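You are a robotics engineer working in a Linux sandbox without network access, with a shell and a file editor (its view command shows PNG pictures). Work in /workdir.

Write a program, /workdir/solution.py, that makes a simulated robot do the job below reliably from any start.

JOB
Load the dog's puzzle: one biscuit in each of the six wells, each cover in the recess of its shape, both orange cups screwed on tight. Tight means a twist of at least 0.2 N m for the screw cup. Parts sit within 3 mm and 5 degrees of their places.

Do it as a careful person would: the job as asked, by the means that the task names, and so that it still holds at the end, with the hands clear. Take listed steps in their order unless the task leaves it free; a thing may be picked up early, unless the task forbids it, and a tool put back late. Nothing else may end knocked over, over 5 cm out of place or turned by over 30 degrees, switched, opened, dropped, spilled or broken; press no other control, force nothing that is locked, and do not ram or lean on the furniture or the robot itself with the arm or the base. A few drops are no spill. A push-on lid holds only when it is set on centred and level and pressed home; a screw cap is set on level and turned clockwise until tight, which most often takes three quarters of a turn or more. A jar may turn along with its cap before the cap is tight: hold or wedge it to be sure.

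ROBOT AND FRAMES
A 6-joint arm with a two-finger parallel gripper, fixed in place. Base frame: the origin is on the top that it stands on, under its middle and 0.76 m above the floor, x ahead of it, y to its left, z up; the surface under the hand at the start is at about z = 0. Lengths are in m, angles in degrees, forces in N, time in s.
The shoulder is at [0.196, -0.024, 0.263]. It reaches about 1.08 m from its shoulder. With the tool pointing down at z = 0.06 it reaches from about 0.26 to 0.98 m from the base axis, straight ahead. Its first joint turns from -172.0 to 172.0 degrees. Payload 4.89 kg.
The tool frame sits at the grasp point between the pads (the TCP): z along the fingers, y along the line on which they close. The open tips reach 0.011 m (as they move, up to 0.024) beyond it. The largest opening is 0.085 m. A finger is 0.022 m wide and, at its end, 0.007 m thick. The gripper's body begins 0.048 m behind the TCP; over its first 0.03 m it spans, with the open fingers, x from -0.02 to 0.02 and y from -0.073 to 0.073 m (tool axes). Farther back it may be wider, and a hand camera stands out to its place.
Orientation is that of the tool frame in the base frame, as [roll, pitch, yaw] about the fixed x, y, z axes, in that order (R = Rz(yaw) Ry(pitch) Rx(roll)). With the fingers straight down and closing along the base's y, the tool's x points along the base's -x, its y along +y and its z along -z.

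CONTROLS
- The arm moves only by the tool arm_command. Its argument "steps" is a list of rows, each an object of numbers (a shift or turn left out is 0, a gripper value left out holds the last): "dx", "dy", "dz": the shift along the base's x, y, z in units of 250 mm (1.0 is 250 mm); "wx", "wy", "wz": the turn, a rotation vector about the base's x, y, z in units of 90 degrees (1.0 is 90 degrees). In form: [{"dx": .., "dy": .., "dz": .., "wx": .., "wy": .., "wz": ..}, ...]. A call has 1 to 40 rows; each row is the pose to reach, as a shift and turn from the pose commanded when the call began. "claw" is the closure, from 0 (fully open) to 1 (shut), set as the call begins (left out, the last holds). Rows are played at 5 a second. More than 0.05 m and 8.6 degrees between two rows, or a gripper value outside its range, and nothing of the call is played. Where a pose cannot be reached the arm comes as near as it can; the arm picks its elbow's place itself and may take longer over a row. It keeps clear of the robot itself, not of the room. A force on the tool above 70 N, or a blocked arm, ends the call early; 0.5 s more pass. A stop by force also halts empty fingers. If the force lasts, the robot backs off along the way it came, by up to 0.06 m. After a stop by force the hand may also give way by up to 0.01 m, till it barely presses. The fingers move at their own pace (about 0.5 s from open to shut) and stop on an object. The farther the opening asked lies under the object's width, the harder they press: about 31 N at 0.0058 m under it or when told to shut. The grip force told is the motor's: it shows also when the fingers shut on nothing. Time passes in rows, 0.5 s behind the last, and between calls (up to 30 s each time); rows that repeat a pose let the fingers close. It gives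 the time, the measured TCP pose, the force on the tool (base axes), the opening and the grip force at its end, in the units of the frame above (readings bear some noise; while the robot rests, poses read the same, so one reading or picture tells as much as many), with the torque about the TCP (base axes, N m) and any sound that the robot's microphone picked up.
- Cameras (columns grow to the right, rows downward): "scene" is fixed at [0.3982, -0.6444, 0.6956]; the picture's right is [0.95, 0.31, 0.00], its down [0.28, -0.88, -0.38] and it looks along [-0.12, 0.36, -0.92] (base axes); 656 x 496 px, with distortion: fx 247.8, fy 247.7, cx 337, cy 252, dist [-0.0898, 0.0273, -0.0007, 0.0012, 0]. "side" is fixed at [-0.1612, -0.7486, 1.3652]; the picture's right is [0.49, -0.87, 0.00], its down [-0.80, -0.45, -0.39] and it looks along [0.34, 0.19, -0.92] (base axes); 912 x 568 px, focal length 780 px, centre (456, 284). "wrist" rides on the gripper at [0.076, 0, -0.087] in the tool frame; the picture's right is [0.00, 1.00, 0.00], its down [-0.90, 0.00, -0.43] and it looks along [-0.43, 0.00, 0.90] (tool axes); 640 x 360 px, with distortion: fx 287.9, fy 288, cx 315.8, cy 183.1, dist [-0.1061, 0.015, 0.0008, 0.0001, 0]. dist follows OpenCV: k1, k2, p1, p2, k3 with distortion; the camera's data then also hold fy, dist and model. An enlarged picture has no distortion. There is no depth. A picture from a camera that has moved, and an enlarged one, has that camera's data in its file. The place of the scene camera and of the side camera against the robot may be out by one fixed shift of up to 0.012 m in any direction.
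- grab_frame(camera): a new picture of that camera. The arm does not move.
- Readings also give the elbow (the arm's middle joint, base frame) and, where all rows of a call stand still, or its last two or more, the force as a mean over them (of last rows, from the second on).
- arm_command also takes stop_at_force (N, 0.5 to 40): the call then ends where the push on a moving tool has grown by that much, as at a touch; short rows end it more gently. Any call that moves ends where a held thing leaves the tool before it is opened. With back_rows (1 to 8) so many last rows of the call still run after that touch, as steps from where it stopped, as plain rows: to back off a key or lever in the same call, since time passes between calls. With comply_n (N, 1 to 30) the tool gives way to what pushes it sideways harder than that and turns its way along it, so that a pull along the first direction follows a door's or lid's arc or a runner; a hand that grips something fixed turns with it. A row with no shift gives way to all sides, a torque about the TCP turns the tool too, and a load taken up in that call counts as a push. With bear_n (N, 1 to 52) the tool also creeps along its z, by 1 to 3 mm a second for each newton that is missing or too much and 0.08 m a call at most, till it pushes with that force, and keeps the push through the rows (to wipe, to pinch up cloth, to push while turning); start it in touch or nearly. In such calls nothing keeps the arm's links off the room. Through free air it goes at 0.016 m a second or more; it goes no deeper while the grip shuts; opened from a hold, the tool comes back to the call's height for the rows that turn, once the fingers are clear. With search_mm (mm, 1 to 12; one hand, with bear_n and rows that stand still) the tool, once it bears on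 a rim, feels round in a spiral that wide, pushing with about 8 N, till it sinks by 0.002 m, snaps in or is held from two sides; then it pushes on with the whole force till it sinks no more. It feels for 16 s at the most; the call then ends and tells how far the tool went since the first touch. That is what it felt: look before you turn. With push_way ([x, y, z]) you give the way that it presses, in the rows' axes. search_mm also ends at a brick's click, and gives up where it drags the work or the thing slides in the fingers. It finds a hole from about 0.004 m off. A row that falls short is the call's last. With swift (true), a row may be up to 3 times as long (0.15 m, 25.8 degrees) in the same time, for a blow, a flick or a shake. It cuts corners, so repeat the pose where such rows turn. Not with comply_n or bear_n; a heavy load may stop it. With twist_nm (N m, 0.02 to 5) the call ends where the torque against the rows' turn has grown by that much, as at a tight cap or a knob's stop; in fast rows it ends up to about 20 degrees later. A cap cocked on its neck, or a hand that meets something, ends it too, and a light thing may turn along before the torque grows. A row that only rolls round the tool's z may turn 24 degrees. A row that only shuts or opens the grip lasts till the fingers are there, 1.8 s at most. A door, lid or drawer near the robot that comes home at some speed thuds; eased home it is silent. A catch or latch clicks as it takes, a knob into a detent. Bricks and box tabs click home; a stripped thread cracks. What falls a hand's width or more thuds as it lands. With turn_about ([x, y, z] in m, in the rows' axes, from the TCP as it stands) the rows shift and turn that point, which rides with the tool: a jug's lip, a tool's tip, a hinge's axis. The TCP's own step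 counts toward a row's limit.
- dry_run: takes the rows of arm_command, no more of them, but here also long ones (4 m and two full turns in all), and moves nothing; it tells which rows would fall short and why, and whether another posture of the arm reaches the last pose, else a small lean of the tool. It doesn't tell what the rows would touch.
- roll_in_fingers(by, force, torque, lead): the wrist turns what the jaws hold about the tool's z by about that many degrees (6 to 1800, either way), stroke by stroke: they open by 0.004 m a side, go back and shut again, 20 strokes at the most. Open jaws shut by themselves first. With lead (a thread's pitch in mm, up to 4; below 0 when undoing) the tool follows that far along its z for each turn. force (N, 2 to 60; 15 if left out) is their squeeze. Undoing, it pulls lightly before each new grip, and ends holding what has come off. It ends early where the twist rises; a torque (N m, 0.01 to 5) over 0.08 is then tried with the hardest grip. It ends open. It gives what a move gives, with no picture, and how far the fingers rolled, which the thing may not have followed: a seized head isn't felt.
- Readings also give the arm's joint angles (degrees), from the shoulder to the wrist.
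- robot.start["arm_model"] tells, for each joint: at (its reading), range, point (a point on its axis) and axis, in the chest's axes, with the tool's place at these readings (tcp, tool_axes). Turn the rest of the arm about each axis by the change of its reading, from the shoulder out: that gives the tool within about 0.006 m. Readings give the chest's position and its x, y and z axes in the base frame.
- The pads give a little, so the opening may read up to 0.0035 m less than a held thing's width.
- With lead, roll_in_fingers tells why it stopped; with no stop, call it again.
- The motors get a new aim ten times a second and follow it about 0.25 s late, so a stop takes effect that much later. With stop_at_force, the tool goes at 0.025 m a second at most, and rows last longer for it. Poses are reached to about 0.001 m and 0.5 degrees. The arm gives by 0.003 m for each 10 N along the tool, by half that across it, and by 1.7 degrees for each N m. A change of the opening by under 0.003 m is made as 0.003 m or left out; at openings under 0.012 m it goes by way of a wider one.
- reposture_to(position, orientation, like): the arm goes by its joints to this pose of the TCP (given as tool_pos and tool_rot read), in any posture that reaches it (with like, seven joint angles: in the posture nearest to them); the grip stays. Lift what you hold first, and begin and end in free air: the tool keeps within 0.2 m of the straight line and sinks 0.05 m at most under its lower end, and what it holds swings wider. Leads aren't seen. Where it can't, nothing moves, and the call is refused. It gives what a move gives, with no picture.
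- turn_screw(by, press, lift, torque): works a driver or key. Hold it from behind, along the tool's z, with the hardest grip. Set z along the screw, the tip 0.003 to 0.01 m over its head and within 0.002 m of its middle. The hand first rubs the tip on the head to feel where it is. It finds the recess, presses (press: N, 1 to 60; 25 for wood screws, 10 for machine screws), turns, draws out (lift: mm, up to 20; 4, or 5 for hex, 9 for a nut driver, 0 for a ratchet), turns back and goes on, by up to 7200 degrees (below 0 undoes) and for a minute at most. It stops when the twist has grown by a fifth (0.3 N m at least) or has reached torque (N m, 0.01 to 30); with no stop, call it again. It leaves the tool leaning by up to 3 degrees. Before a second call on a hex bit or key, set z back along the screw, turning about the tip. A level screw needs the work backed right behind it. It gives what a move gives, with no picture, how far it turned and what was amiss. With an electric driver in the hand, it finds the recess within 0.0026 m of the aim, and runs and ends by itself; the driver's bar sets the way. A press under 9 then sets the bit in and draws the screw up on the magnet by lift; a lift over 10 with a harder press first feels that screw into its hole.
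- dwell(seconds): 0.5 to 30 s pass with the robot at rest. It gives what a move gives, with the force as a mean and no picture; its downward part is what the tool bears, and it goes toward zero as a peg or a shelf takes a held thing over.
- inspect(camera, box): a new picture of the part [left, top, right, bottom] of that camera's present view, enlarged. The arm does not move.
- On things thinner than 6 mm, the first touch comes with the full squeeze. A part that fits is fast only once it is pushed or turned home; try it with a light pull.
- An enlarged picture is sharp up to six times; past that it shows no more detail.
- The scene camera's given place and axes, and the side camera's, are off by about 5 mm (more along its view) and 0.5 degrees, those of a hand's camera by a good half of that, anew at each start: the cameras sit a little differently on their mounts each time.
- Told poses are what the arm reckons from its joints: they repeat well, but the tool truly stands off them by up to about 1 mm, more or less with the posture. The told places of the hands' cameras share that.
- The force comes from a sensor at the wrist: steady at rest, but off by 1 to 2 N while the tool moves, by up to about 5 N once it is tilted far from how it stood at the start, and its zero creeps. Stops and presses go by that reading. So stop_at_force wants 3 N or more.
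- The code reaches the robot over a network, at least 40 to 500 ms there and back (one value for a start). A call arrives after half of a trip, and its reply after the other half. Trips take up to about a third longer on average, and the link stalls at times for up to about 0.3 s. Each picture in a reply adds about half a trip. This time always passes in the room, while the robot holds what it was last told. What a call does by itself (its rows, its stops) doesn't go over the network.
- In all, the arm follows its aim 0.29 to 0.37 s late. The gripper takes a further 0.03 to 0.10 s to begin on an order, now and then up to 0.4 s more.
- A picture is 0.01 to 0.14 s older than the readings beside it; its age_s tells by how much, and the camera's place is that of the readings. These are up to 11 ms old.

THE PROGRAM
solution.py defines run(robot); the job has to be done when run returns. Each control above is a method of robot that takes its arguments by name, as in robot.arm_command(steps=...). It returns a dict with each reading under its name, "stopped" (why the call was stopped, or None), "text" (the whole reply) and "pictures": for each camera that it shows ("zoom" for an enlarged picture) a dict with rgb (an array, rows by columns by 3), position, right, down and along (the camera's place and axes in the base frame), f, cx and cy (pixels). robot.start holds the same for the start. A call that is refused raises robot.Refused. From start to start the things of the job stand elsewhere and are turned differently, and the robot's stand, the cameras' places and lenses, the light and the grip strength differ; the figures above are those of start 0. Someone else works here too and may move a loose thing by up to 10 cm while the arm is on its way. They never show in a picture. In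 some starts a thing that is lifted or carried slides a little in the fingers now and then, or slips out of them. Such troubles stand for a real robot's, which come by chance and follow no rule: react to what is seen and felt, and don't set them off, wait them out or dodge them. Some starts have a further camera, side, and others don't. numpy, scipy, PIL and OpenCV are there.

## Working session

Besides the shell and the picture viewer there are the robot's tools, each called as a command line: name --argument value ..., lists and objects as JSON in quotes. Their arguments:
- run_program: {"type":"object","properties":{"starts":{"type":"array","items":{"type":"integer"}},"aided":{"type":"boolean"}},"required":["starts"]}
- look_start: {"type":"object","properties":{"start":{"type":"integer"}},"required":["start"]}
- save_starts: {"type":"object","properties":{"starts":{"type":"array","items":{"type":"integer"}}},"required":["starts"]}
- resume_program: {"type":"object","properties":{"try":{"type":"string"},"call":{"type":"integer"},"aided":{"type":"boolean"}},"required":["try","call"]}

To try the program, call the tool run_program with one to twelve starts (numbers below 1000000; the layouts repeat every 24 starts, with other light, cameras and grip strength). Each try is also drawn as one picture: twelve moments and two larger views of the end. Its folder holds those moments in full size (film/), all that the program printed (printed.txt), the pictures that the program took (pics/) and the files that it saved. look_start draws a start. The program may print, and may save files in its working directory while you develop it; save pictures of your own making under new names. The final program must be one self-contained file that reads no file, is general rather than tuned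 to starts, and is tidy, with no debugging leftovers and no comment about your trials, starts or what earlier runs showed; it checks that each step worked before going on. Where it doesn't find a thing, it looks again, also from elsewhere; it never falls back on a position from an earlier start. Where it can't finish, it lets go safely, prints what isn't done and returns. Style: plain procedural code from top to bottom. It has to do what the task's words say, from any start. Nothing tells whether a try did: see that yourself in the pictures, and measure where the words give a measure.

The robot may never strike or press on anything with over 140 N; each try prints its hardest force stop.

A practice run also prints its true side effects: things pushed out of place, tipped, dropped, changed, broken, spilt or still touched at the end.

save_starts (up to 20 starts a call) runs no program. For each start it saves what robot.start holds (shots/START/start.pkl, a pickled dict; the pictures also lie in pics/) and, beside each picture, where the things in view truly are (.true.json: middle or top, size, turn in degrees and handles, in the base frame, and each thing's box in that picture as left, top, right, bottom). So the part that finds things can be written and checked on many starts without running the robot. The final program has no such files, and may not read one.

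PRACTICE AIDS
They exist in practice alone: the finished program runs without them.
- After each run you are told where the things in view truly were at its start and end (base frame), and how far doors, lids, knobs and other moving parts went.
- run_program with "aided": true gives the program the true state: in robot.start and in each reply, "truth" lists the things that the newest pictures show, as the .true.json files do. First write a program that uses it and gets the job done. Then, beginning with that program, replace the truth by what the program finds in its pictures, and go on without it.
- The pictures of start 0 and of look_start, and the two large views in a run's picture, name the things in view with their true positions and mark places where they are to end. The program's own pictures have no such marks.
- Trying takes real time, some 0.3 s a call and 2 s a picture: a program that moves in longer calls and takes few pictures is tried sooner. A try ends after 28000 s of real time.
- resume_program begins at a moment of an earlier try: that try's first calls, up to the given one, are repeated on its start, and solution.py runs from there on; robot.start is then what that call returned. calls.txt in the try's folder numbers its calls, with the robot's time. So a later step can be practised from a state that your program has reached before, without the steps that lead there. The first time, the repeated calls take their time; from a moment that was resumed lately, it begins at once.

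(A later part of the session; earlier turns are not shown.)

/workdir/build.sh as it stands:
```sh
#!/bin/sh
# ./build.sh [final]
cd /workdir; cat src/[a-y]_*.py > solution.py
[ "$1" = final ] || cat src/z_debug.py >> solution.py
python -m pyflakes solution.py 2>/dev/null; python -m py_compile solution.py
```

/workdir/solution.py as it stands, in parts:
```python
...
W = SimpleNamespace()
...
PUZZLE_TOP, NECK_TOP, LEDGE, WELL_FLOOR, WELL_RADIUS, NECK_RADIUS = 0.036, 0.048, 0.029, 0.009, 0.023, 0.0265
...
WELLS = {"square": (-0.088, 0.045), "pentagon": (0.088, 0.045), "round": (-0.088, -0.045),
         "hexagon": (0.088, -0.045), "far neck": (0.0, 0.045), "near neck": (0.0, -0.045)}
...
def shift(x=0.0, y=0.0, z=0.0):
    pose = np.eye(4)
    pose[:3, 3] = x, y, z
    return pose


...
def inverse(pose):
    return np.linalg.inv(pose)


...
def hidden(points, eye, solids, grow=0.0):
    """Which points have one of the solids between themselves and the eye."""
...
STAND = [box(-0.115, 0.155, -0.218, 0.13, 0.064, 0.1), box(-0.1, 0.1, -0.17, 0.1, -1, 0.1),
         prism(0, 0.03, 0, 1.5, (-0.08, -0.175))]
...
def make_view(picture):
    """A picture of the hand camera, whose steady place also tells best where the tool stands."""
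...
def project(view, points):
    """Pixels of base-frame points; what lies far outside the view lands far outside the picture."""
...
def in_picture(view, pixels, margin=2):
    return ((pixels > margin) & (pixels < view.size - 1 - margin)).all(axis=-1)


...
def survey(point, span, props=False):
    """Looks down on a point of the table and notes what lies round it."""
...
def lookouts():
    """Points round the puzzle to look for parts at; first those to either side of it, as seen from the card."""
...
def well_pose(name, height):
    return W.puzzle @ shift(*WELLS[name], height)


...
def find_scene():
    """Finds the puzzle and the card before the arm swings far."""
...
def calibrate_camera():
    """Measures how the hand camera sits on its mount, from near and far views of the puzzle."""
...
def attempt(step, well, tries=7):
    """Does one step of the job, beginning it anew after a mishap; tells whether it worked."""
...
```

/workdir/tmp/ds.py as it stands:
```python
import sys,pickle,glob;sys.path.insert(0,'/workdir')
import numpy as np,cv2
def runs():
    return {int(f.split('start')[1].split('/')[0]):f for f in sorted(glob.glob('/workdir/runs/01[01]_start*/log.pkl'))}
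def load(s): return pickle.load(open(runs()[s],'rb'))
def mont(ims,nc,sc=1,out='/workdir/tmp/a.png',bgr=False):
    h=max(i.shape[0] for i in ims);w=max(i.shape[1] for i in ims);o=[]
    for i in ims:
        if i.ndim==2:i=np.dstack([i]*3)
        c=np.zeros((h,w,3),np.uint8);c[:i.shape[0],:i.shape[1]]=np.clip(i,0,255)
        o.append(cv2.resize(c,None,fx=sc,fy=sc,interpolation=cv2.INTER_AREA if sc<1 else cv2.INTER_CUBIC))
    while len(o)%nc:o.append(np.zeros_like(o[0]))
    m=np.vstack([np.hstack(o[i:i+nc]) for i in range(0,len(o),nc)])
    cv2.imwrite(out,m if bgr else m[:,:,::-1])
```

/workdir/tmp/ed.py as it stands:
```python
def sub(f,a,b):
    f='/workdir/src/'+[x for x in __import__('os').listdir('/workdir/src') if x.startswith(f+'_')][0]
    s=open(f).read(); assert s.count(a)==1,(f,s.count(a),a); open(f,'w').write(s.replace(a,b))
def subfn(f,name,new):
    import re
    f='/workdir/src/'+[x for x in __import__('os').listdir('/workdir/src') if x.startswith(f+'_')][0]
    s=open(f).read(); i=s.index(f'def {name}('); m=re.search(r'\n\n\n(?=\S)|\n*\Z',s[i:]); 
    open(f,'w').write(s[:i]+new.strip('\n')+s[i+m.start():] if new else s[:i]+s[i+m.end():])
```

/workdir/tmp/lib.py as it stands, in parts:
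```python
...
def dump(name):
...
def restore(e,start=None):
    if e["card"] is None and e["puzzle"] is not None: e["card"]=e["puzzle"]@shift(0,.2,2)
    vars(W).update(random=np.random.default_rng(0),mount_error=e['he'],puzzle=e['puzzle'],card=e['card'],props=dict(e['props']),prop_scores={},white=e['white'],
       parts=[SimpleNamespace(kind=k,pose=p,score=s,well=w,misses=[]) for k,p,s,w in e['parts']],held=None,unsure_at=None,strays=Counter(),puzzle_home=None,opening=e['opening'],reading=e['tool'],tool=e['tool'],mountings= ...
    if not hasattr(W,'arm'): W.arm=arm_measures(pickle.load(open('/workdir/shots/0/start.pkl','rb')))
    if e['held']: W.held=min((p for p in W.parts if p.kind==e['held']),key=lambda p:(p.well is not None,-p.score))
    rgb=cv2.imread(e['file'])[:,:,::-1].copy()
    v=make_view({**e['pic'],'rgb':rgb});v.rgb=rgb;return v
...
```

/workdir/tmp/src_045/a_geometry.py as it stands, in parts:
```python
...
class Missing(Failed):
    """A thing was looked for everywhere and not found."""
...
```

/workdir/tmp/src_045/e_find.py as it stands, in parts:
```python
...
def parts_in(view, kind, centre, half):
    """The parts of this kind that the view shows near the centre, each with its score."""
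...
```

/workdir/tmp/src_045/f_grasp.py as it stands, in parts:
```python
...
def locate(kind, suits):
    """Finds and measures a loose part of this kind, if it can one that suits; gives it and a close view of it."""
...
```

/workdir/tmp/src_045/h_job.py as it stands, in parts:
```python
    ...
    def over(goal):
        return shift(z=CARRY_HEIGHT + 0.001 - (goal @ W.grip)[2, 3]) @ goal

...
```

View /workdir/runs/045_start221/film.png

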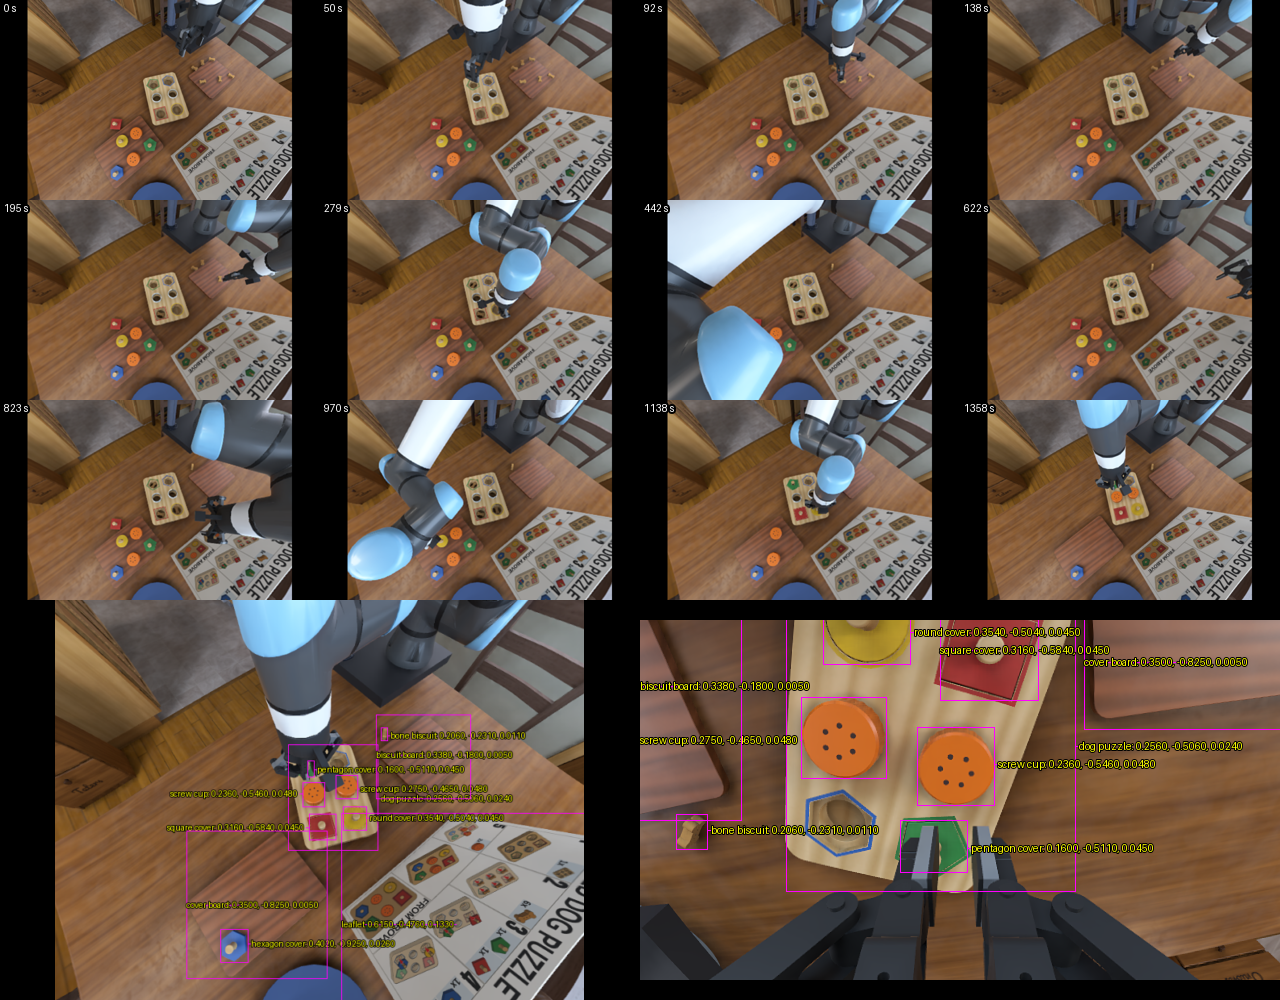

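```bash
cd /workdir && cat src/f_grasp.py
```

```text
# ---------------------------------------------------------------- taking a part

# For each way to hold a thing: its width, the opening to come down with, the height of the tips on it, and how far
# under its width the fingers are told to shut. A biscuit is held gently, but more firmly than just grazed.
Hold = namedtuple("Hold", "width opening height bite")
BY_ENDS, BY_CORNERS = Hold(0.0403, 0.053, 0.005, 0.0028), Hold(0.0416, 0.053, 0.005, 0.0028)
BY_WAIST, BY_KNOB = Hold(0.020, 0.032, 0.005, 0.0038), Hold(0.018, 0.036, 0.013, 0.006)
BY_RIM, BY_NECK = Hold(2 * CUP_RADIUS, 0.076, 0.007, 0.006), Hold(2 * NECK_RADIUS, 0.07, PUZZLE_TOP + 0.0075, 0.006)
STAND_OFF = 0.04


def grasp_pose(pose, hold, yaw, lean, height):
    """The tool on a part: closing across `yaw`, leaning about the closing line, its lowest corner at this height."""
    dip = HALF_FINGER * np.sin(np.radians(lean))
    tips = pose @ turn(z=yaw) @ shift(-dip, 0, height + abs(dip)) @ turn(y=lean) @ POINTING_DOWN
    return tips @ shift(z=-tip_reach(hold.width))


def likeness_to_misses(part, pose):
    """A cost that steers a grasp away from those that have already failed on this part."""
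    return sum(60 / (1 + (angle_between(pose, miss) / 15) ** 2) for miss in part.misses)


def grasps_for(part):
    """Ways to take the part with a clear hand, as (hold, tool pose), the best first."""
    if part.kind == "biscuit":
        # The waist comes last: a finger can wedge between the lobes.
        ways = [(BY_CORNERS if skew else BY_ENDS, yaw + skew, lean, 0.4 * abs(lean) + 20 * bool(skew))
                for yaw, skew, lean in product((90, 270), (0, -11, 11, -22, 22), range(-80, 81, 8))]
        ways += [(BY_WAIST, yaw, lean, 45 + abs(lean)) for yaw in (0, 180) for lean in range(-48, 49, 8)]
    else:
        ways = [(BY_RIM if part.kind == "cup" else BY_KNOB, yaw, lean, 1.5 * abs(lean))
                for yaw in range(0, 360, 15) for lean in range(-42, 43, 6)]
    solids, choices = obstacles(part), []
    for hold, yaw, lean, cost in ways:
        lowest = hold.height - (0.003 if part.kind == "biscuit" and abs(lean) > 10 else 0)
        opened, clear = hand_spheres(hold.opening), []
        for height in np.arange(lowest, hold.height + 0.0035, 0.0015):
            pose = grasp_pose(part.pose, hold, yaw, lean, height)
            if (clearance(pose, np.vstack([opened, hand_spheres(hold.width)]), solids) > 0.0005
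                    and clearance(pose @ shift(z=-STAND_OFF), opened, solids) > 0.002):
                sides = clearance(shift(z=0.002) @ pose, hand_spheres(hold.opening + 0.005), solids)
                clear.append((4000 * (height - lowest) + 6000 * max(0.0, 0.003 - sides), pose))
                if sides > 0.003:
                    break
        if clear:
            cramped, pose = min(clear, key=lambda choice: choice[0])
            # A hand that leans is to have its camera on the upper side.
            cost += cramped + 0.3 * (180 - tilt_of(pose)) + 25 * max(0.0, -pose[2, 0]) + 0.04 * wrist_turn(pose)
            choices.append((cost + likeness_to_misses(part, pose), hold, pose))
    return [choice[1:] for choice in sorted(choices, key=lambda choice: choice[0])]


def approach(part):
    """Brings the open hand in front of the best grasp that the arm can reach; gives that grasp, or None."""
    refused = []
    for hold, pose in grasps_for(part):
        if len(refused) < 40 and all(angle_between(pose, other) > 10 for other in refused):
            if travel(pose @ shift(z=-STAND_OFF), hold.opening, then=[pose]):
                return hold, pose
            refused.append(pose)
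    return None


def draw_back():
    follow(line(W.tool, W.tool @ shift(z=-STAND_OFF), 0.015))


def ways_into_the_open(part):
    """Shifts that would slide a part to where it can be taken, first those after which the hand need lean least."""
    solids, rim = obstacles(), apply(part.pose, EDGES[part.kind][:, :3] * [1, 1, 0] + [0, 0, 0.003])
    least, ways = min(0.003, min(gap_to(solid, rim).min() for solid in solids) - 0.001), []
    for length, direction in product((0.03, 0.06), circle(1.0, 10)[0]):
        way = shift(*length * direction)
        passed = np.vstack([apply(step, rim) for step in line(np.eye(4), way, 0.01)])
        if all(gap_to(solid, passed).min() > least for solid in solids):
            grasps = grasps_for(SimpleNamespace(kind=part.kind, pose=way @ part.pose, misses=[]))
            ways += [(300 * length - tilt_of(pose) + 30 * (hold is BY_WAIST), way) for hold, pose in grasps[:1]]
    return [way for _, way in sorted(ways, key=lambda choice: choice[0])]


def drag_clear(part):
    """Draws a part out of an awkward place under a light touch of the shut fingers."""
    forget(part)
    solids, shut, hover = obstacles(), hand_spheres(0.0), shift(z=0.008)
    top = shift(*apply(part.pose, [0, 0, KNOB_TOP if part.kind in COVERS else TOPS[part.kind]]))
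    for way, lean, yaw in product(ways_into_the_open(part), (10, 25, 40, 52, 62), range(0, 360, 20)):
        pose = top @ turn(z=yaw) @ turn(y=lean) @ shift(-HALF_FINGER, 0, tip_reach(0.0)) @ POINTING_DOWN
        if (min(clearance(step, shut, solids) for step in (pose, hover @ pose, way @ pose)) > 0.001
                and travel(hover @ pose @ shift(z=-STAND_OFF), 0.0, then=[pose, way @ pose])):
            if not feel_to(hover @ pose) and feel_to(shift(z=-0.004) @ pose, 3.0):
                pressed = shift(z=-0.0008) @ W.tool
                follow(line(pressed, way @ pressed, 0.003), stop_at_force=10)
                part.pose = way @ part.pose
            rise(0.008)
            draw_back()
            break
    part.misses = []
    W.parts.append(part)


def locate(kind, suits):
    """Finds and measures a loose part of this kind, if it can one that suits; gives it and a close view of it."""
    places, doubtful = [(place, span) for span in (0.36, 0.25) for place in lookouts()], []
    while True:
        parts = [part for part in loose(kind) if sum(distance(part.pose, pose) < 0.02 for pose in doubtful) < 2]
        if W.unsure_at is not None:
            place, W.unsure_at = W.unsure_at, None
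            survey(place, 0.28)
        elif parts and len(doubtful) < 20:
            expected = next(filter(suits, parts), parts[0])
            doubtful.append(expected.pose)
            if survey(expected.pose[:3, 3], 0.2):
                part = next((part for part in loose(kind) if distance(part.pose, expected.pose) < 0.03), expected)
                forget(part)
                view = close_look(part)
                found = measure_part(part, [view])
                upright = found and tilt_of(part.pose) < 45 and (kind == "biscuit" or shows_top(part, view))
                if W.strays[kind] and not upright:
                    found = measure_fallen(part)
                if found:
                    W.parts.append(part)
                    return part, view
        elif places:
            survey(*places.pop(0))
        else:
            raise Missing(f"no loose {kind} was found")


def squeeze(hold):
    """Shuts the fingers on something of about the hold's width or a little less; tells whether they hold it."""
    for narrower in 0.8 * hold.bite * np.arange(4):
        set_opening(hold.width - hold.bite - narrower)
        if W.reply["grasp_force"] > 1500 * hold.bite:
            return -0.009 < W.opening - hold.width < 0.0035
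        # The gripper makes no small changes, so the next try begins from a wider opening.
        set_opening(W.opening + 0.004)
    return False


def grasp_at(part, hold, pose):
    """Goes in to the grasp pose that the open hand stands before, grips the part and lifts it."""
    part.misses.append(pose)
    touched = feel_to(pose)
    if distance(W.tool, pose) > 0.003:
        draw_back()
        raise Failed(f"the fingers met something beside the {part.kind}")
    if touched:
        rise(0.001)
    if not squeeze(hold):
        set_opening(hold.opening)
        draw_back()
        raise Failed(f"the fingers missed the {part.kind}")
    W.held, W.hold, W.grip = part, hold, inverse(W.tool) @ part.pose
    lifted = shift(z=0.012) @ W.tool
    follow([lifted] + line(lifted, shift(z=0.005) @ pose @ shift(z=-STAND_OFF), 0.015))


def let_go():
    """Opens the fingers on a part that has yet to settle, so that its place has to be seen anew."""
    let_fall()
    set_opening(W.hold.opening)
    draw_back()


def rolling_grasps(part):
    """Ways to take a part across the middle of its rim, as (hold, tool pose), those nearest to its top first."""
    middle, rim, choices = part.pose @ shift(z=TOPS[part.kind] / 2), EDGES[f"{part.kind} rim"][:, :3], []
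    for yaw in (90, 270) if part.kind == "biscuit" else range(0, 360, 6):
        width = np.ptp(rim @ turn(z=yaw)[:3, 1])
        hold = BY_ENDS if part.kind == "biscuit" else Hold(width, FULL_OPENING, 0.0, 0.008)
        for lean, higher in product(range(-180, 180, 5), (0.0, 0.003, 0.006)):
            pose = middle @ turn(z=yaw) @ turn(y=lean) @ POINTING_DOWN @ shift(z=0.005 - tip_reach(width))
            if width < 0.07 and tilt_of(pose) > 110:
                cost = abs(lean) + 2000 * (width + higher) + 20 * abs(pose[2, 1]) + 0.02 * wrist_turn(pose)
                choices.append((cost + likeness_to_misses(part, pose), hold, shift(z=higher) @ pose))
    solids = obstacles(part)
    for _, hold, pose in sorted(choices, key=lambda choice: choice[0]):
        if clearance(pose, np.vstack([hand_spheres(hold.opening), hand_spheres(hold.width)]), solids) > 0.001:
            yield hold, pose


def places_to_set_down():
    """Tool poses that put the held part on a free spot of the table, those that leave it most upright first."""
    solids, spheres, choices = obstacles(), moving_spheres(W.hold.opening), []
    spots = [spot for spot in pose_grid(W.puzzle, 0.5, 0.05, [0])[:, :3, 3] * [1, 1, 0]
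             if in_work_area(spot, 0.08) and min(gap_to(solid, spot + [0, 0, 0.005]) for solid in solids[1:]) > 0.065]
    spots = sorted(spots, key=lambda spot: np.linalg.norm(spot - W.tool[:3, 3]))[:20]
    tips_and_part = spheres[spheres[:, 3] < 0.002, :3]
    for yaw, lean in product(range(0, 360, 30), range(-75, 76, 5)):
        pose = turn(z=yaw) @ turn(y=lean) @ POINTING_DOWN
        pose = shift(z=0.004 - apply(pose, tips_and_part)[:, 2].min()) @ pose
        # Let go at a steep tilt, a part falls over again; it is rather stood on its edge and taken anew.
        tilt = tilt_of(pose @ W.grip)
        cost = (tilt if tilt < (72 if W.held.kind in COVERS else 55) else 80 + 2 * abs(tilt - 88)) + 0.3 * abs(lean)
        choices += [(cost + 0.3 * rank, shift(*spot) @ pose) for rank, spot in enumerate(spots)]
    return (pose for _, pose in sorted(choices, key=lambda choice: choice[0])
            if clearance(pose, spheres, solids) > 0.002)


def turn_up(part):
    """Takes a part that has fallen over, rolls it toward upright about the closing line and sets it down."""
    for hold, pose in islice(rolling_grasps(part), 60):
        if travel(pose @ shift(z=-STAND_OFF), hold.opening, then=[pose]):
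            grasp_at(part, hold, pose)
            break
    else:
        raise Failed(f"there is no clear way to take the fallen {part.kind}")
    for pose in islice(places_to_set_down(), 60):
        if travel(shift(z=0.02) @ pose, then=[pose]):
            feel_to(shift(z=-0.006) @ pose, 3.0)
            rise(0.001)
            let_go()
            return
    raise Failed(f"there is no free place to set the fallen {part.kind} down")


def take(kind, suits=None):
    """Takes a loose part of this kind, if it can one that suits, and lifts it."""
    part, view = locate(kind, suits)
    if tilt_of(part.pose) > 55:
        turn_up(part)
        raise Failed(f"the {kind} had fallen over and was turned")
    views, place = [view], part.pose[:3, 3]
    if tilt_of(part.pose) > 1 and look_at(place, 0.2, 0.7 * unit(place * [1, 1, 0]) - [0, 0, 1]):
        views.append(close_look(part))
        measure_part(part, views)
    if len(part.misses) > 2 or not approach(part):
        drag_clear(part)
        raise Failed(f"the {kind} could not be taken where it lay")
    if not measure_part(part, views + [close_look(part)]):
        raise Failed(f"the {kind} is no longer where it was")
    grasp = approach(part)
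    if grasp is None:
        part.misses.append(W.tool)
        raise Failed(f"there is no clear way to take the {kind}")
    grasp_at(part, *grasp)


def check_grip():
    """Measures how the part sits in the fingers, where it may have sunk, shifted, turned or rocked."""
    kind = W.held.kind
    view = snap_close(apply(W.tool @ W.grip, [0, 0, 0.01]), 0.03 if kind == "biscuit" else 0.04)
    view.camera, view.hand = inverse(W.tool) @ view.camera, hand_solids(W.opening)
    sinks = np.array([[0, 0, depth / 1000, 0, 0, np.radians(yaw)]
                      for depth, yaw in product(range(-4, 12), range(-15, 16, 3))])
    sunk, _ = search(kind, [view], nudged(W.grip, sinks), 0.0012, 0.0004, SINKING)
    shifted = pose_grid(W.grip, 0.004, 0.001, (-3, 0, 3))
    fits = [refine(kind, [view], W.grip, 0.0015)]
    for starts, free, spread, doubt in (([sunk], FLAT, 0.0004, 0.02), (shifted, FLAT, 0.0008, 0.06),
                                        ([W.grip], ROCKING, 0.003, 0.06), ([W.grip], SLIDING, 0.002, 0.12),
                                        ([sunk], SLIDING, 0.004, 0.12)):
        slid, _ = search(kind, [view], np.array(starts), spread, 0.0004, free)
        slid, share = refine(kind, [view], slid, 0.001, free)
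        fits.append((slid, share - doubt))
    grip, share = max(fits, key=lambda fit: fit[1])
    if share > 0.35:
        W.grip = grip


def release():
    """Lets go of the held part where it is and draws the hand back."""
    W.held.pose, W.held = W.tool @ W.grip, None
    set_opening(W.hold.opening)
    draw_back()


def tidy_hand():
    """Puts what the hand holds back where it lay, or else down where it is, and draws the hand up."""
    if W.held is not None:
        travel(shift(z=0.025) @ W.held.pose @ inverse(W.grip))
        feel_to(shift(z=-0.003 - (W.tool @ W.grip)[2, 3]) @ W.tool, 4.0)
        release()
    elif W.reply["grasp_force"] > 3:
        set_opening(W.opening + 0.015)
    if W.tool[2, 3] < 0.09:
        rise(0.09 - W.tool[2, 3])


def reach_over(place, opening, closing=np.zeros(3)):
    """Brings the upright hand over a place; gives the pose that has its tips there.

    With `closing`, the fingers are to close along that direction.
    """
    tips = [place @ turn(z=yaw) @ POINTING_DOWN for yaw in range(0, 360, 15)]
    for pose in sorted(tips, key=lambda pose: wrist_turn(pose) - 1000 * abs(pose[:3, 1] @ closing)):
        pose = pose @ shift(z=-tip_reach(opening))
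        if travel(shift(z=CARRY_HEIGHT + 0.006 - place[2, 3]) @ pose, opening, then=[pose]):
            return pose
    raise Failed("there is no clear way for the hand")


def touch(place, stroke=None):
    """Feels down to a place with the shut fingers; gives how far over it they met something, or else 0.

    With `stroke`, what they met is drawn along that far under their light touch.
    """
    pose = reach_over(place, 0.0)
    met = feel_to(pose, 3.0)
    height = W.tool[2, 3] - pose[2, 3] if met else 0.0
    if met and stroke is not None:
        follow(line(W.tool, shift(*stroke) @ W.tool, 0.001), bear_n=3)
    rise(0.04)
    return height
```

```bash
cd /workdir && ./build.sh && echo '_CAP[0] = 640' >> solution.py
```

```text
(no output)
```

run_program --starts '[221]' --aided true

```text
start 221: the program ran to its end; ended at 676 s after 337 calls; force stops 0; side effects: none; picture: runs/046_start221/film.png
truly, at the start (base frame, m): dog puzzle middle [0.256, -0.508, 0.024], turned 155.0 degrees; bone biscuit middle [0.247, -0.084, 0.016], turned 38.0 degrees; bone biscuit middle [0.224, -0.151, 0.012], turned -47.0 degrees; bone biscuit middle [0.413, -0.085, 0.016], turned 14.0 degrees; bone biscuit middle [0.223, -0.228, 0.012], turned -170.0 degrees; bone biscuit middle [0.381, -0.163, 0.016], turned 131.0 degrees; bone biscuit middle [0.325, -0.264, 0.016], turned 59.0 degrees; square cover middle [0.202, -0.807, 0.016], turned -42.0 degrees; pentagon cover middle [0.405, -0.725, 0.026], turned -90.0 degrees; round cover middle [0.298, -0.825, 0.026], turned -90.0 degrees; hexagon cover middle [0.402, -0.925, 0.026], turned -90.0 degrees; screw cup middle [0.314, -0.744, 0.022], turned 8.0 degrees; screw cup middle [0.402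, -0.825, 0.022], turned -90.0 degrees; biscuit board middle [0.338, -0.18, 0.005], turned -90.0 degrees; leaflet middle [0.615, -0.476, 0.133], turned -93.0 degrees
truly, at the end (base frame, m): dog puzzle middle [0.255, -0.507, 0.024], turned 155.0 degrees; bone biscuit middle [0.236, -0.548, 0.015], turned 9.0 degrees; bone biscuit middle [0.275, -0.466, 0.015], turned -58.0 degrees; bone biscuit middle [0.194, -0.43, 0.015], turned -20.0 degrees; bone biscuit middle [0.354, -0.504, 0.015], turned -139.0 degrees; bone biscuit middle [0.316, -0.585, 0.015], turned 97.0 degrees; bone biscuit middle [0.157, -0.511, 0.015], turned 37.0 degrees; square cover middle [0.316, -0.585, 0.045], turned -25.0 degrees; pentagon cover middle [0.159, -0.513, 0.045], turned -133.0 degrees; round cover middle [0.354, -0.504, 0.045], turned -88.0 degrees; hexagon cover middle [0.194, -0.428, 0.045], turned -145.0 degrees; screw cup middle [0.274, -0.466, 0.048], turned -161.0 degrees; screw cup middle [0.402, -0.825, 0.022], turned -90.0 degrees; biscuit board middle [0.338, -0.18, 0.005], turned -90.0 degrees; leaflet middle [0.615, -0.476, 0.133], turned -93.0 degrees; cover board middle [0.35, -0.825, 0.005], turned -90.0 degrees
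dev time cap
```

```bash
cd /workdir && cp tmp/final_045.py solution.py && cd tmp && cat > q23.py <<'EOF'
from lib import *
D=dump('046_start221'); e0=D[30]
d='/workdir/runs/045_start221'
P=[f for f in sorted(glob.glob(d+'/pics/*.png'),key=lambda f:int(os.path.basename(f).split('_')[0])) if 'wrist' in f or 'zoom' in f]
calls={int(l.split()[0]):l.split()[1] for l in open(d+'/calls.txt') if l[0].isdigit()}
def view(f):
    restore(e0); W.parts=[]
    c=json.load(open(f[:-4]+'.json')); c=c.get('camera',c) if isinstance(c.get('camera'),dict) else c
    mount=inverse(D[30]['tool'])@make_view({**e0['pic'],'rgb':np.zeros((4,4,3),np.uint8)}).told
    told=shift(*c['position']); told[:3,:3]=np.array([c['right'],c['down'],c['along']]).T
    W.reading=told@inverse(mount); W.mountings=[]; W.opening=0.085
    rgb=cv2.imread(f)[:,:,::-1].copy(); v=make_view({**c,'rgb':rgb}); v.rgb=rgb; return v
B=np.array([.206,-.231,.011])
if __name__=='__main__':
    print(json.load(open(P[5][:-4]+'.json')))
    for f in P:
        v=view(f); p=project(v,B[None]); n=int(os.path.basename(f).split('_')[0])
        if in_picture(v,p,10)[0] and not hidden(B[None],v.camera[:3,3],v.hand+STAND)[0]: print(os.path.basename(f),calls.get(n),p,f'{np.linalg.norm(v.camera[:3,3]-B):.2f}')
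EOF
python q23.py
```

```text
{'position': [0.3308, -0.2358, 0.5728], 'right': [0.7824, -0.2981, 0.5468], 'down': [-0.5366, -0.7681, 0.3493], 'along': [0.3159, -0.5667, -0.7609], 'f': 287.9, 'cx': 315.8, 'cy': 183.1, 'fy': 288.0, 'dist': [-0.1061, 0.015, 0.0008, 0.0001, 0], 'model': 'radial', 'age_s': 0.048}
000_wrist.png None [[433.63  94.22]] 0.36
003_wrist.png 5.0 [[376.73 148.33]] 0.51
006_wrist.png 13.4 [[375.56  24.91]] 0.48
008_wrist.png 17.8 [[245.61  39.53]] 0.49
011_wrist.png 31.1 [[266.39 158.22]] 0.51
016_wrist.png 37.8 [[43.61 91.73]] 0.57
027_wrist.png 63.1 [[523.   164.08]] 0.46
048_wrist.png 110.2 [[300.83 195.92]] 0.35
052_wrist.png 116.8 [[167.24 209.01]] 0.23
083_wrist.png 170.5 [[110.29 163.67]] 0.25
185_wrist.png 354.8 [[335.67 103.79]] 0.19
186_zoom.png 358.5 [[354.41 118.1 ]] 0.19
189_zoom.png 361.4 [[285.36 117.67]] 0.19
193_zoom.png 370.8 [[242.26 174.92]] 0.16
221_wrist.png 431.8 [[209.5  188.08]] 0.20
233_wrist.png 468.0 [[212.63 180.98]] 0.21
237_wrist.png 486.0 [[316.63 115.28]] 0.19
238_zoom.png 486.2 [[335.34 174.11]] 0.19
245_wrist.png 517.1 [[331.88  56.69]] 0.36
248_wrist.png 527.3 [[319.62 121.97]] 0.19
249_zoom.png 531.8 [[333.39 200.25]] 0.19
253_wrist.png 543.5 [[531.31 171.92]] 0.45
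259_wrist.png 559.9 [[291.31 235.95]] 0.36
277_wrist.png 622.2 [[547.11  15.45]] 0.47
294_wrist.png 670.6 [[339.52  20.54]] 0.25
297_wrist.png 680.5 [[608.22 191.56]] 0.37
337_wrist.png 797.0 [[318.43 119.87]] 0.19
338_zoom.png 805.1 [[320.84 174.02]] 0.19
344_wrist.png 827.7 [[332.58  56.16]] 0.36
348_wrist.png 841.6 [[317.93 123.03]] 0.19
349_zoom.png 845.9 [[332.66 184.05]] 0.19
352_wrist.png 854.2 [[529.66 174.36]] 0.45
358_wrist.png 869.1 [[290.14 236.08]] 0.36
376_wrist.png 933.6 [[546.46  13.17]] 0.47
379_wrist.png 936.1 [[369.18  90.14]] 0.20
380_zoom.png 944.3 [[463.05  77.28]] 0.20
396_wrist.png 989.4 [[338.99  20.25]] 0.25
399_wrist.png 993.5 [[610.32 191.96]] 0.37
509_wrist.png 1184.4 [[617.35 143.79]] 0.41
```

```bash
cd /workdir/tmp && cat > q24.py <<'EOF'
from q23 import *
ims=[]
for n in "052_wrist 185_wrist 186_zoom 189_zoom 193_zoom 221_wrist 237_wrist 238_zoom 249_zoom 338_zoom 349_zoom 380_zoom".split():
    v=view(f'{d}/pics/{n}.png'); im=cv2.resize(v.rgb,(640,360)); cv2.putText(im,n,(5,20),0,.7,(255,255,0),2); ims.append(im)
    W.parts=[]; 
    if 'wrist' in n: print(n,[(fp(p.pose),round(p.score,2)) for p in parts_in(v,'biscuit',B,0.16)])
mont(ims,3,0.7)
print({k:fp(p) for k,p in W.props.items()})
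EOF
python q24.py
```

```text
052_wrist [('<324.0 -264.8 10.0 y58.5 t0.0>', np.float64(0.77)), ('<324.0 -264.4 10.0 y58.2 t2.1>', np.float64(0.76)), ('<221.7 -149.2 0.4 y132.2 t15.9>', np.float64(0.55)), ('<220.9 -227.4 0.4 y10.1 t15.8>', np.float64(0.57)), ('<247.0 -85.6 10.0 y38.0 t0.0>', np.float64(0.66))]
185_wrist [('<224.7 -148.7 0.4 y133.3 t18.4>', np.float64(0.63)), ('<223.2 -229.7 0.4 y11.0 t15.6>', np.float64(0.66))]
221_wrist [('<224.2 -152.0 0.4 y132.8 t14.3>', np.float64(0.61))]
237_wrist [('<213.0 -227.6 3.1 y129.0 t52.8>', np.float64(0.37))]
{'large board': '<347.7 -826.8 0.0 y89.9 t0.0>', 'small board': '<337.0 -182.0 0.0 y89.7 t0.0>'}
```

View /workdir/tmp/a.png

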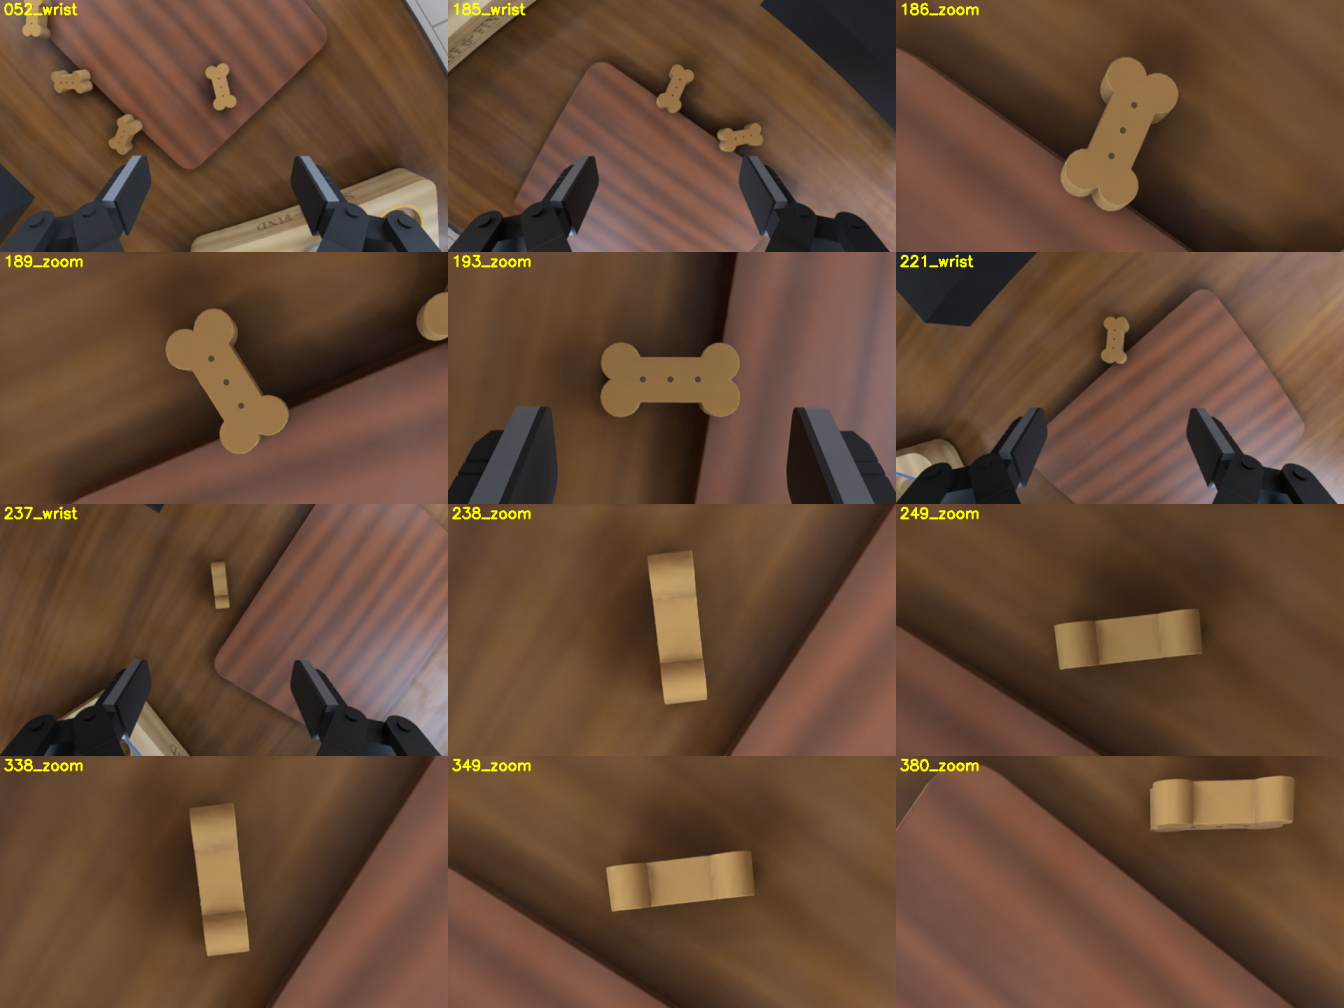

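```bash
cd /workdir && grep -n "strays" src/*.py; cat src/h_job.py
```

```text
src/b_motion.py:179:    W.strays[W.held.kind] += 1
src/e_find.py:121:        if score < least and W.strays[kind] and rank < 12:
src/f_grasp.py:119:                if W.strays[kind] and not upright:
src/h_job.py:132:    if W.strays["biscuit"] and holds_biscuit(well, 0.024):
src/h_job.py:140:    W.strays["biscuit"] -= 1
src/h_job.py:258:                   prop_scores={}, parts=[], held=None, unsure_at=None, strays=Counter())
# ---------------------------------------------------------------- loading the puzzle

TIGHT_TWIST = 0.32


def line_up(goals_now):
    """Carries the held part over its place and measures both again till they agree.

    goals_now gives the tool poses that would put the part in its place; the chosen one is returned.
    """
    def over(goal):
        return shift(z=CARRY_HEIGHT + 0.001 - (goal @ W.grip)[2, 3]) @ goal

    def awkwardness(goal):
        return 180 - tilt_of(goal) + 2 * tilt_of(goal @ W.grip) + 0.1 * wrist_turn(goal)

    just_found = False
    for _ in range(5):
        spheres, solids = hand_spheres(W.hold.opening), obstacles()
        for goal in sorted(goals_now(), key=awkwardness):
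            if clearance(shift(z=0.008) @ goal, spheres, solids) > 0 and travel(over(goal), then=[goal]):
                break
        else:
            W.unsure_at = W.puzzle[:3, 3]
            raise Failed(f"there is no clear way to bring the {W.held.kind} to its place")
        check_grip()
        if not check_puzzle() and not just_found:
            find_puzzle_again()
            just_found = True
            continue
        for better in goals_now():
            if distance(better, goal) < 0.006 and angle_between(better, goal) < 5:
                follow(line(W.tool, shift(z=0.014) @ better, 0.008, 2.0))
                return better
    raise Failed(f"the {W.held.kind} could not be lined up with its place")


def lower_into(goals_now, slack):
    """Lowers the held part till it is within `slack` of the depth of its place, feeling for the hole if need be."""
    for _ in range(4):
        goal = line_up(goals_now)
        feel_to(goal, 4.0)
        if W.tool[2, 3] - goal[2, 3] > slack:
            note(W.robot.arm_command(steps=[{}] * 3, bear_n=8, search_mm=4, push_way=[0, 0, -1]))
        if W.tool[2, 3] - goal[2, 3] < slack:
            return
        rise(0.02)
    raise Failed(f"the {W.held.kind} would not go into its place")


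def top_over(well, height):
    """Touches what sits on a well; gives how far its top is over this height."""
    return touch(well_pose(well, height - 0.006)) - 0.006


def biscuit_in(well, faintest):
    """Looks straight into a well; gives the biscuit that shows in it, or None.

    The floor of an empty well shows only soft shadows. A biscuit has small dark dots or, if it lies upside down,
    at least an outline sharper than `faintest`.
    """
    look_into(well)
    floor = well_pose(well, WELL_FLOOR)
    view = snap_close(floor[:3, 3], 0.034)
    x, y = np.meshgrid(*[np.linspace(-0.02, 0.02, 161)] * 2)
    grey = sample(view.image, project(view, apply(floor, np.dstack([x, y, np.full_like(x, BISCUIT_TOP)])))).mean(axis=2)
    dots = cv2.GaussianBlur(grey, (0, 0), 4) - cv2.GaussianBlur(grey, (0, 0), 2)
    edges = abs(cv2.GaussianBlur(grey, (0, 0), 3) - cv2.GaussianBlur(grey, (0, 0), 1.5))
    if dots[np.hypot(x, y) < 0.013].max() < 0.088 and np.percentile(edges[np.hypot(x, y) < 0.0175], 95) < faintest:
        return None
    pose, _ = search("sunk biscuit", [view], pose_grid(floor, 0.004, 0.001, range(0, 180, 4)), 0.0012, 0.0005)
    share = refine("sunk biscuit", [view], pose, 0.001)[1]
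    return SimpleNamespace(kind="biscuit", pose=pose, score=share, well=well, misses=[])


def sweep_rim(well):
    """Sweeps the shut fingers inward just over a well's rim, from all round, to push in what is caught on it."""
    rim = well_pose(well, (NECK_TOP if well in NECKS else PUZZLE_TOP) + 0.002)
    for angle in W.random.uniform(0, 60) + np.arange(0, 360, 60):
        way = turn(z=angle)[:3, 0]
        pose = reach_over(shift(*0.042 * way) @ rim, 0.0, way)
        if not feel_to(pose, 3.0):
            feel_to(shift(*-0.036 * way) @ pose, 3.0)
        rise(0.04)


def holds_biscuit(well, faintest):
    """Tells whether a biscuit is in a well. One that is caught on the rim or lies aside is brought to the middle."""
    for tries_left in reversed(range(6)):
        biscuit = biscuit_in(well, faintest)
        if biscuit is None:
            return False
        middle = well_pose(well, WELL_FLOOR + BISCUIT_TOP - 0.003)
        # Where the picture does not plainly show a biscuit lying flat, the fingers feel how high it stands.
        height = 0.003 if biscuit.score > 0.72 else touch(middle)
        if not height:
            return False
        aside = (biscuit.pose - middle)[:2, 3]
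        if tries_left and height > 0.006:
            sweep_rim(well)
        elif tries_left and np.linalg.norm(aside) > 0.0023:
            touch(shift(*aside / 2) @ middle, -aside)
        else:
            break
    for part in loose("biscuit"):
        if np.linalg.norm((part.pose - middle)[:2, 3]) < 0.03:
            forget(part)
    W.parts.append(biscuit)
    return True


def part_in(well, kind):
    return next((part for part in W.parts if part.kind == kind and part.well == well), None)


def load_biscuit(well):
    def goals_now():
        """The biscuit over the middle of the well, and the finger tips just over what they are too wide for."""
        rim = NECK_TOP if well in NECKS else LEDGE if W.hold is BY_WAIST else PUZZLE_TOP
        middle, tip = apply(W.grip, [0, 0, BISCUIT_TOP / 2]), tip_reach(W.opening)
        goals = []
        for yaw, lean in product(range(0, 360, 30), range(-64, 65, 8)):
            pose = turn(z=yaw) @ turn(y=lean) @ POINTING_DOWN @ shift(*-middle)
            lowest = apply(pose, [[x, 0, tip] for x in (-HALF_FINGER, HALF_FINGER)])[:, 2].min()
            goals.append(well_pose(well, rim + 0.001 - lowest) @ pose)
        return [goal for goal in goals if tilt_of(goal @ W.grip) < 36]

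    def suits(part):
        """Let go by its waist, a biscuit may roll onto its edge in a neck; such a one waits for a shallow well."""
        return well not in NECKS or not part.misses and any(hold is not BY_WAIST for hold, _ in grasps_for(part)[:1])

    if W.strays["biscuit"] and holds_biscuit(well, 0.024):
        return
    take("biscuit", suits)
    lower_into(goals_now, 0.0025)
    let_go()
    if not holds_biscuit(well, 0.013):
        raise Failed("the biscuit does not lie in its well")
    W.unsure_at = None
    W.strays["biscuit"] -= 1


def fit_cover(kind):
    def goals_now():
        sides = COVERS[kind][0] or 12
        return [well_pose(kind, LEDGE - 0.002) @ turn(z=360 * side / sides) @ inverse(W.grip) for side in range(sides)]

    take(kind)
    cover = W.held
    lower_into(goals_now, 0.005)
    release()
    if not -0.003 < top_over(kind, LEDGE + KNOB_TOP) < 0.0022:
        raise Failed("the cover does not sit down in its recess")
    cover.well = kind


def twist_tight():
    """Turns the cup in small steps, bearing on it to hold the puzzle, till the wrist reads a tight twist."""
    twist = 0.0
    set_opening(0.0)
    if abs(W.opening - BY_RIM.width) < 0.004:
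        note(W.robot.arm_command(steps=[{}] * 3, bear_n=10))
        slack = W.reply["moment"][2]
        for _ in range(16):
            note(W.robot.arm_command(steps=[{"wz": -3 / 90}] * 3, bear_n=10))
            twist = W.reply["moment"][2] - slack
            if twist > TIGHT_TWIST or W.reply["stopped"]:
                break
    set_opening(BY_RIM.opening)
    draw_back()
    return twist > TIGHT_TWIST


def roll_cup(neck, cup, degrees):
    """Rolls the cup on its neck till the twist rises or, turned the other way, till it comes off."""
    if feel_to(reach_over(well_pose(neck, cup.pose[2, 3] - W.puzzle[2, 3] + BY_RIM.height + 0.002), BY_RIM.opening)):
        draw_back()
        raise Failed("the fingers met something beside the cup")
    limit = {"torque": 0.14} if degrees > 0 else {}
    note(W.robot.roll_in_fingers(by=degrees, force=25, lead=CUP_PITCH_MM * int(np.sign(degrees)), **limit))


def screw_cup(neck):
    def goals_now():
        return [well_pose(neck, NECK_TOP - 0.008) @ turn(z=yaw) @ inverse(W.grip) for yaw in range(0, 360, 30)]

    cup = part_in(neck, "cup")
    if cup is None:
        take("cup")
        cup = W.held
        lower_into(goals_now, 0.005)
        cup.well = neck
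        release()
    else:
        look_into(neck)
    roll_cup(neck, cup, 720)
    cup.pose = well_pose(neck, CUP_HOME)
    tight = twist_tight()
    check_puzzle()
    top = top_over(neck, CUP_HOME + CUP_TOP)
    if tight and abs(top) < 0.0018:
        return
    cup.pose = well_pose(neck, CUP_HOME + top)
    if tight or top > 0.0065:
        roll_cup(neck, cup, -720)
        set_opening(BY_RIM.opening)
    if tight or not -0.004 < top < 0.0065:
        cup.well = None
    raise Failed("the cup is not screwed down tight")


def screw_last_cup(neck):
    """The puzzle is slid by this neck, so it goes back to its own place before the neck is capped."""
    put_puzzle_back()
    screw_cup(neck)


def attempt(step, well, tries=7):
    """Does one step of the job, beginning it anew after a mishap; tells whether it worked."""
    for _ in range(tries):
        try:
            tidy_hand()
            bring_in_reach(well)
            step(well)
            return True
        except (Failed, W.robot.Refused) as trouble:
            print(f"At the {well} well: {trouble}.")
            if isinstance(trouble, Missing):
                break
    return False


def load_puzzle(undone):
    """Does the steps in the order that the card gives, striking each from `undone` once it is checked."""
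    find_scene()
    make_room()
    calibrate_camera()
    for place in lookouts()[:2]:
        survey(place, 0.36, props=True)
    # The wells farthest from the biscuits come first, so that no biscuit is carried over a full well.
    source = np.median([part.pose[:3, 3] for part in loose("biscuit")[:6]] or [W.arm.axis], axis=0)
    wells = sorted(WELLS, key=lambda well: -np.linalg.norm(well_pose(well, 0)[:3, 3] - source))
    for well in wells + wells:
        if ("biscuit", well) in undone and attempt(load_biscuit, well):
            undone.remove(("biscuit", well))
    for well in COVERS:
        if ("biscuit", well) not in undone and attempt(fit_cover, well):
            undone.remove(("cover", well))
    inner, outer = sorted(NECKS, key=lambda neck: range_of(neck, W.puzzle))
    for well, step in ((inner, screw_cup), (outer, screw_last_cup)):
        if ("biscuit", well) not in undone and attempt(step, well):
            undone.remove(("cup", well))


def run(robot):
    vars(W).update(robot=robot, arm=arm_measures(robot.start), random=np.random.default_rng(0), mountings=[],
                   mount_error=np.eye(4), puzzle=None, puzzle_home=None, card=None, card_home=None, props={},
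                   prop_scores={}, parts=[], held=None, unsure_at=None, strays=Counter())
    note(robot.start)
    W.lens = make_view(robot.start["pictures"]["wrist"])
    undone = [(thing, well) for well in WELLS for thing in ("biscuit", "cup" if well in NECKS else "cover")]
    for step in (lambda: load_puzzle(undone), tidy_hand, put_card_back, lambda: rise(0.06)):
        try:
            step()
        except (Failed, robot.Refused) as trouble:
            print(f"Stopped: {trouble}.")
    for thing, well in undone:
        print(f"Not done: the {thing} of the {well} well.")
    if not undone:
        print("The puzzle is loaded.")
```

save_starts --starts '[221]'

```text
shots/221: start.pkl, pics/000_scene.true.json, pics/000_wrist.true.json, pics/000_side.true.json
```

```bash
cd /workdir/tmp && python - <<'EOF'
from ed import *
sub('f','''        else:
            raise Missing(f"no loose {kind} was found")
''','''        elif W.strays[kind]:
            raise Missing(f"no loose {kind} was found")
        else:
            # None lies the right way up, so the search begins again for one that has been knocked over.
            W.strays[kind] = 1
            return locate(kind, suits)
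''')
EOF
sed -n 232,240p ../runs/045_start221/calls.txt; head -3 ../runs/045_start221/calls.txt
```

```text
232 466.4 s grab_frame
233 468.0 s dry_run
234 475.0 s arm_command
235 475.3 s grab_frame
236 479.4 s dry_run
237 486.0 s arm_command
238 486.2 s grab_frame
239 488.7 s dry_run
240 496.8 s arm_command
1 1.8 s arm_command
2 4.7 s arm_command
3 5.0 s grab_frame
```

```bash
cd /workdir/tmp && python - <<'EOF'
from lib import *
a=arm_measures(pickle.load(open('/workdir/shots/221/start.pkl','rb')))
s=", ".join(f"{k}={'np.array(%r)'%v.tolist() if isinstance(v,np.ndarray) else float(v)}" for k,v in vars(a).items())
open('x_edge221.py','w').write(f'''
_CAP[0] = 1700
def arm_measures(start): return SimpleNamespace({s})
def load_puzzle(undone):
    undone.clear()
    find_scene(); calibrate_camera()
    for place in lookouts()[:2]: survey(place, 0.36, props=True)
    for well in WELLS:
        if well != "hexagon": W.parts.append(SimpleNamespace(kind="biscuit", pose=well_pose(well, WELL_FLOOR), score=1, well=well, misses=[]))
    print("result", attempt(load_biscuit, "hexagon"))
''')
EOF
cd .. && ./build.sh && cat tmp/x_edge221.py >> solution.py && tail -9 solution.py
```

```text
_CAP[0] = 1700
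def arm_measures(start): return SimpleNamespace(axis=np.array([0.059899999999999995, 0.0, 0.2629]), shoulder_side=0.13794731999999998, wrist_side=0.13394589000000004, tool=0.24204514, upper=0.4250382516804877, fore=0.392044907387513, wrist=0.10005345682473357)
def load_puzzle(undone):
    undone.clear()
    find_scene(); calibrate_camera()
    for place in lookouts()[:2]: survey(place, 0.36, props=True)
    for well in WELLS:
        if well != "hexagon": W.parts.append(SimpleNamespace(kind="biscuit", pose=well_pose(well, WELL_FLOOR), score=1, well=well, misses=[]))
    print("result", attempt(load_biscuit, "hexagon"))
```

resume_program --try "045_start221" --call 238 --aided true

```text
start 221: the program ran to its end; ended at 982 s after 194 calls; force stops 0; side effects: none; picture: runs/048_start221/film.png
truly, at the start (base frame, m): dog puzzle middle [0.256, -0.508, 0.024], turned 155.0 degrees; bone biscuit middle [0.247, -0.084, 0.016], turned 38.0 degrees; bone biscuit middle [0.224, -0.151, 0.012], turned -47.0 degrees; bone biscuit middle [0.413, -0.085, 0.016], turned 14.0 degrees; bone biscuit middle [0.223, -0.228, 0.012], turned -170.0 degrees; bone biscuit middle [0.381, -0.163, 0.016], turned 131.0 degrees; bone biscuit middle [0.325, -0.264, 0.016], turned 59.0 degrees; square cover middle [0.202, -0.807, 0.016], turned -42.0 degrees; pentagon cover middle [0.405, -0.725, 0.026], turned -90.0 degrees; round cover middle [0.298, -0.825, 0.026], turned -90.0 degrees; hexagon cover middle [0.402, -0.925, 0.026], turned -90.0 degrees; screw cup middle [0.314, -0.744, 0.022], turned 8.0 degrees; screw cup middle [0.402, -0.825, 0.022], turned -90.0 degrees; biscuit board middle [0.338, -0.18, 0.005], turned -90.0 degrees; leaflet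 middle [0.615, -0.476, 0.133], turned -93.0 degrees
truly, at the end (base frame, m): dog puzzle middle [0.256, -0.508, 0.024], turned 155.0 degrees; bone biscuit middle [0.237, -0.55, 0.015], turned 8.0 degrees; bone biscuit middle [0.195, -0.43, 0.015], turned 128.0 degrees; bone biscuit middle [0.355, -0.505, 0.015], turned -26.0 degrees; bone biscuit middle [0.276, -0.467, 0.015], turned -131.0 degrees; bone biscuit middle [0.157, -0.511, 0.015], turned 108.0 degrees; bone biscuit middle [0.316, -0.586, 0.015], turned 38.0 degrees; square cover middle [0.202, -0.807, 0.016], turned -42.0 degrees; pentagon cover middle [0.405, -0.725, 0.026], turned -90.0 degrees; round cover middle [0.298, -0.825, 0.026], turned -90.0 degrees; hexagon cover middle [0.402, -0.925, 0.026], turned -90.0 degrees; screw cup middle [0.314, -0.744, 0.022], turned 8.0 degrees; screw cup middle [0.402, -0.825, 0.022], turned -90.0 degrees; biscuit board middle [0.338, -0.18, 0.005], turned -90.0 degrees; leaflet middle [0.615, -0.476, 0.133], turned -93.0 degrees; cover board middle [0.35, -0.825, 0.005], turned -90.0 degrees
At the hexagon well: the biscuit had fallen over and was turned.
result True
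The puzzle is loaded.
```

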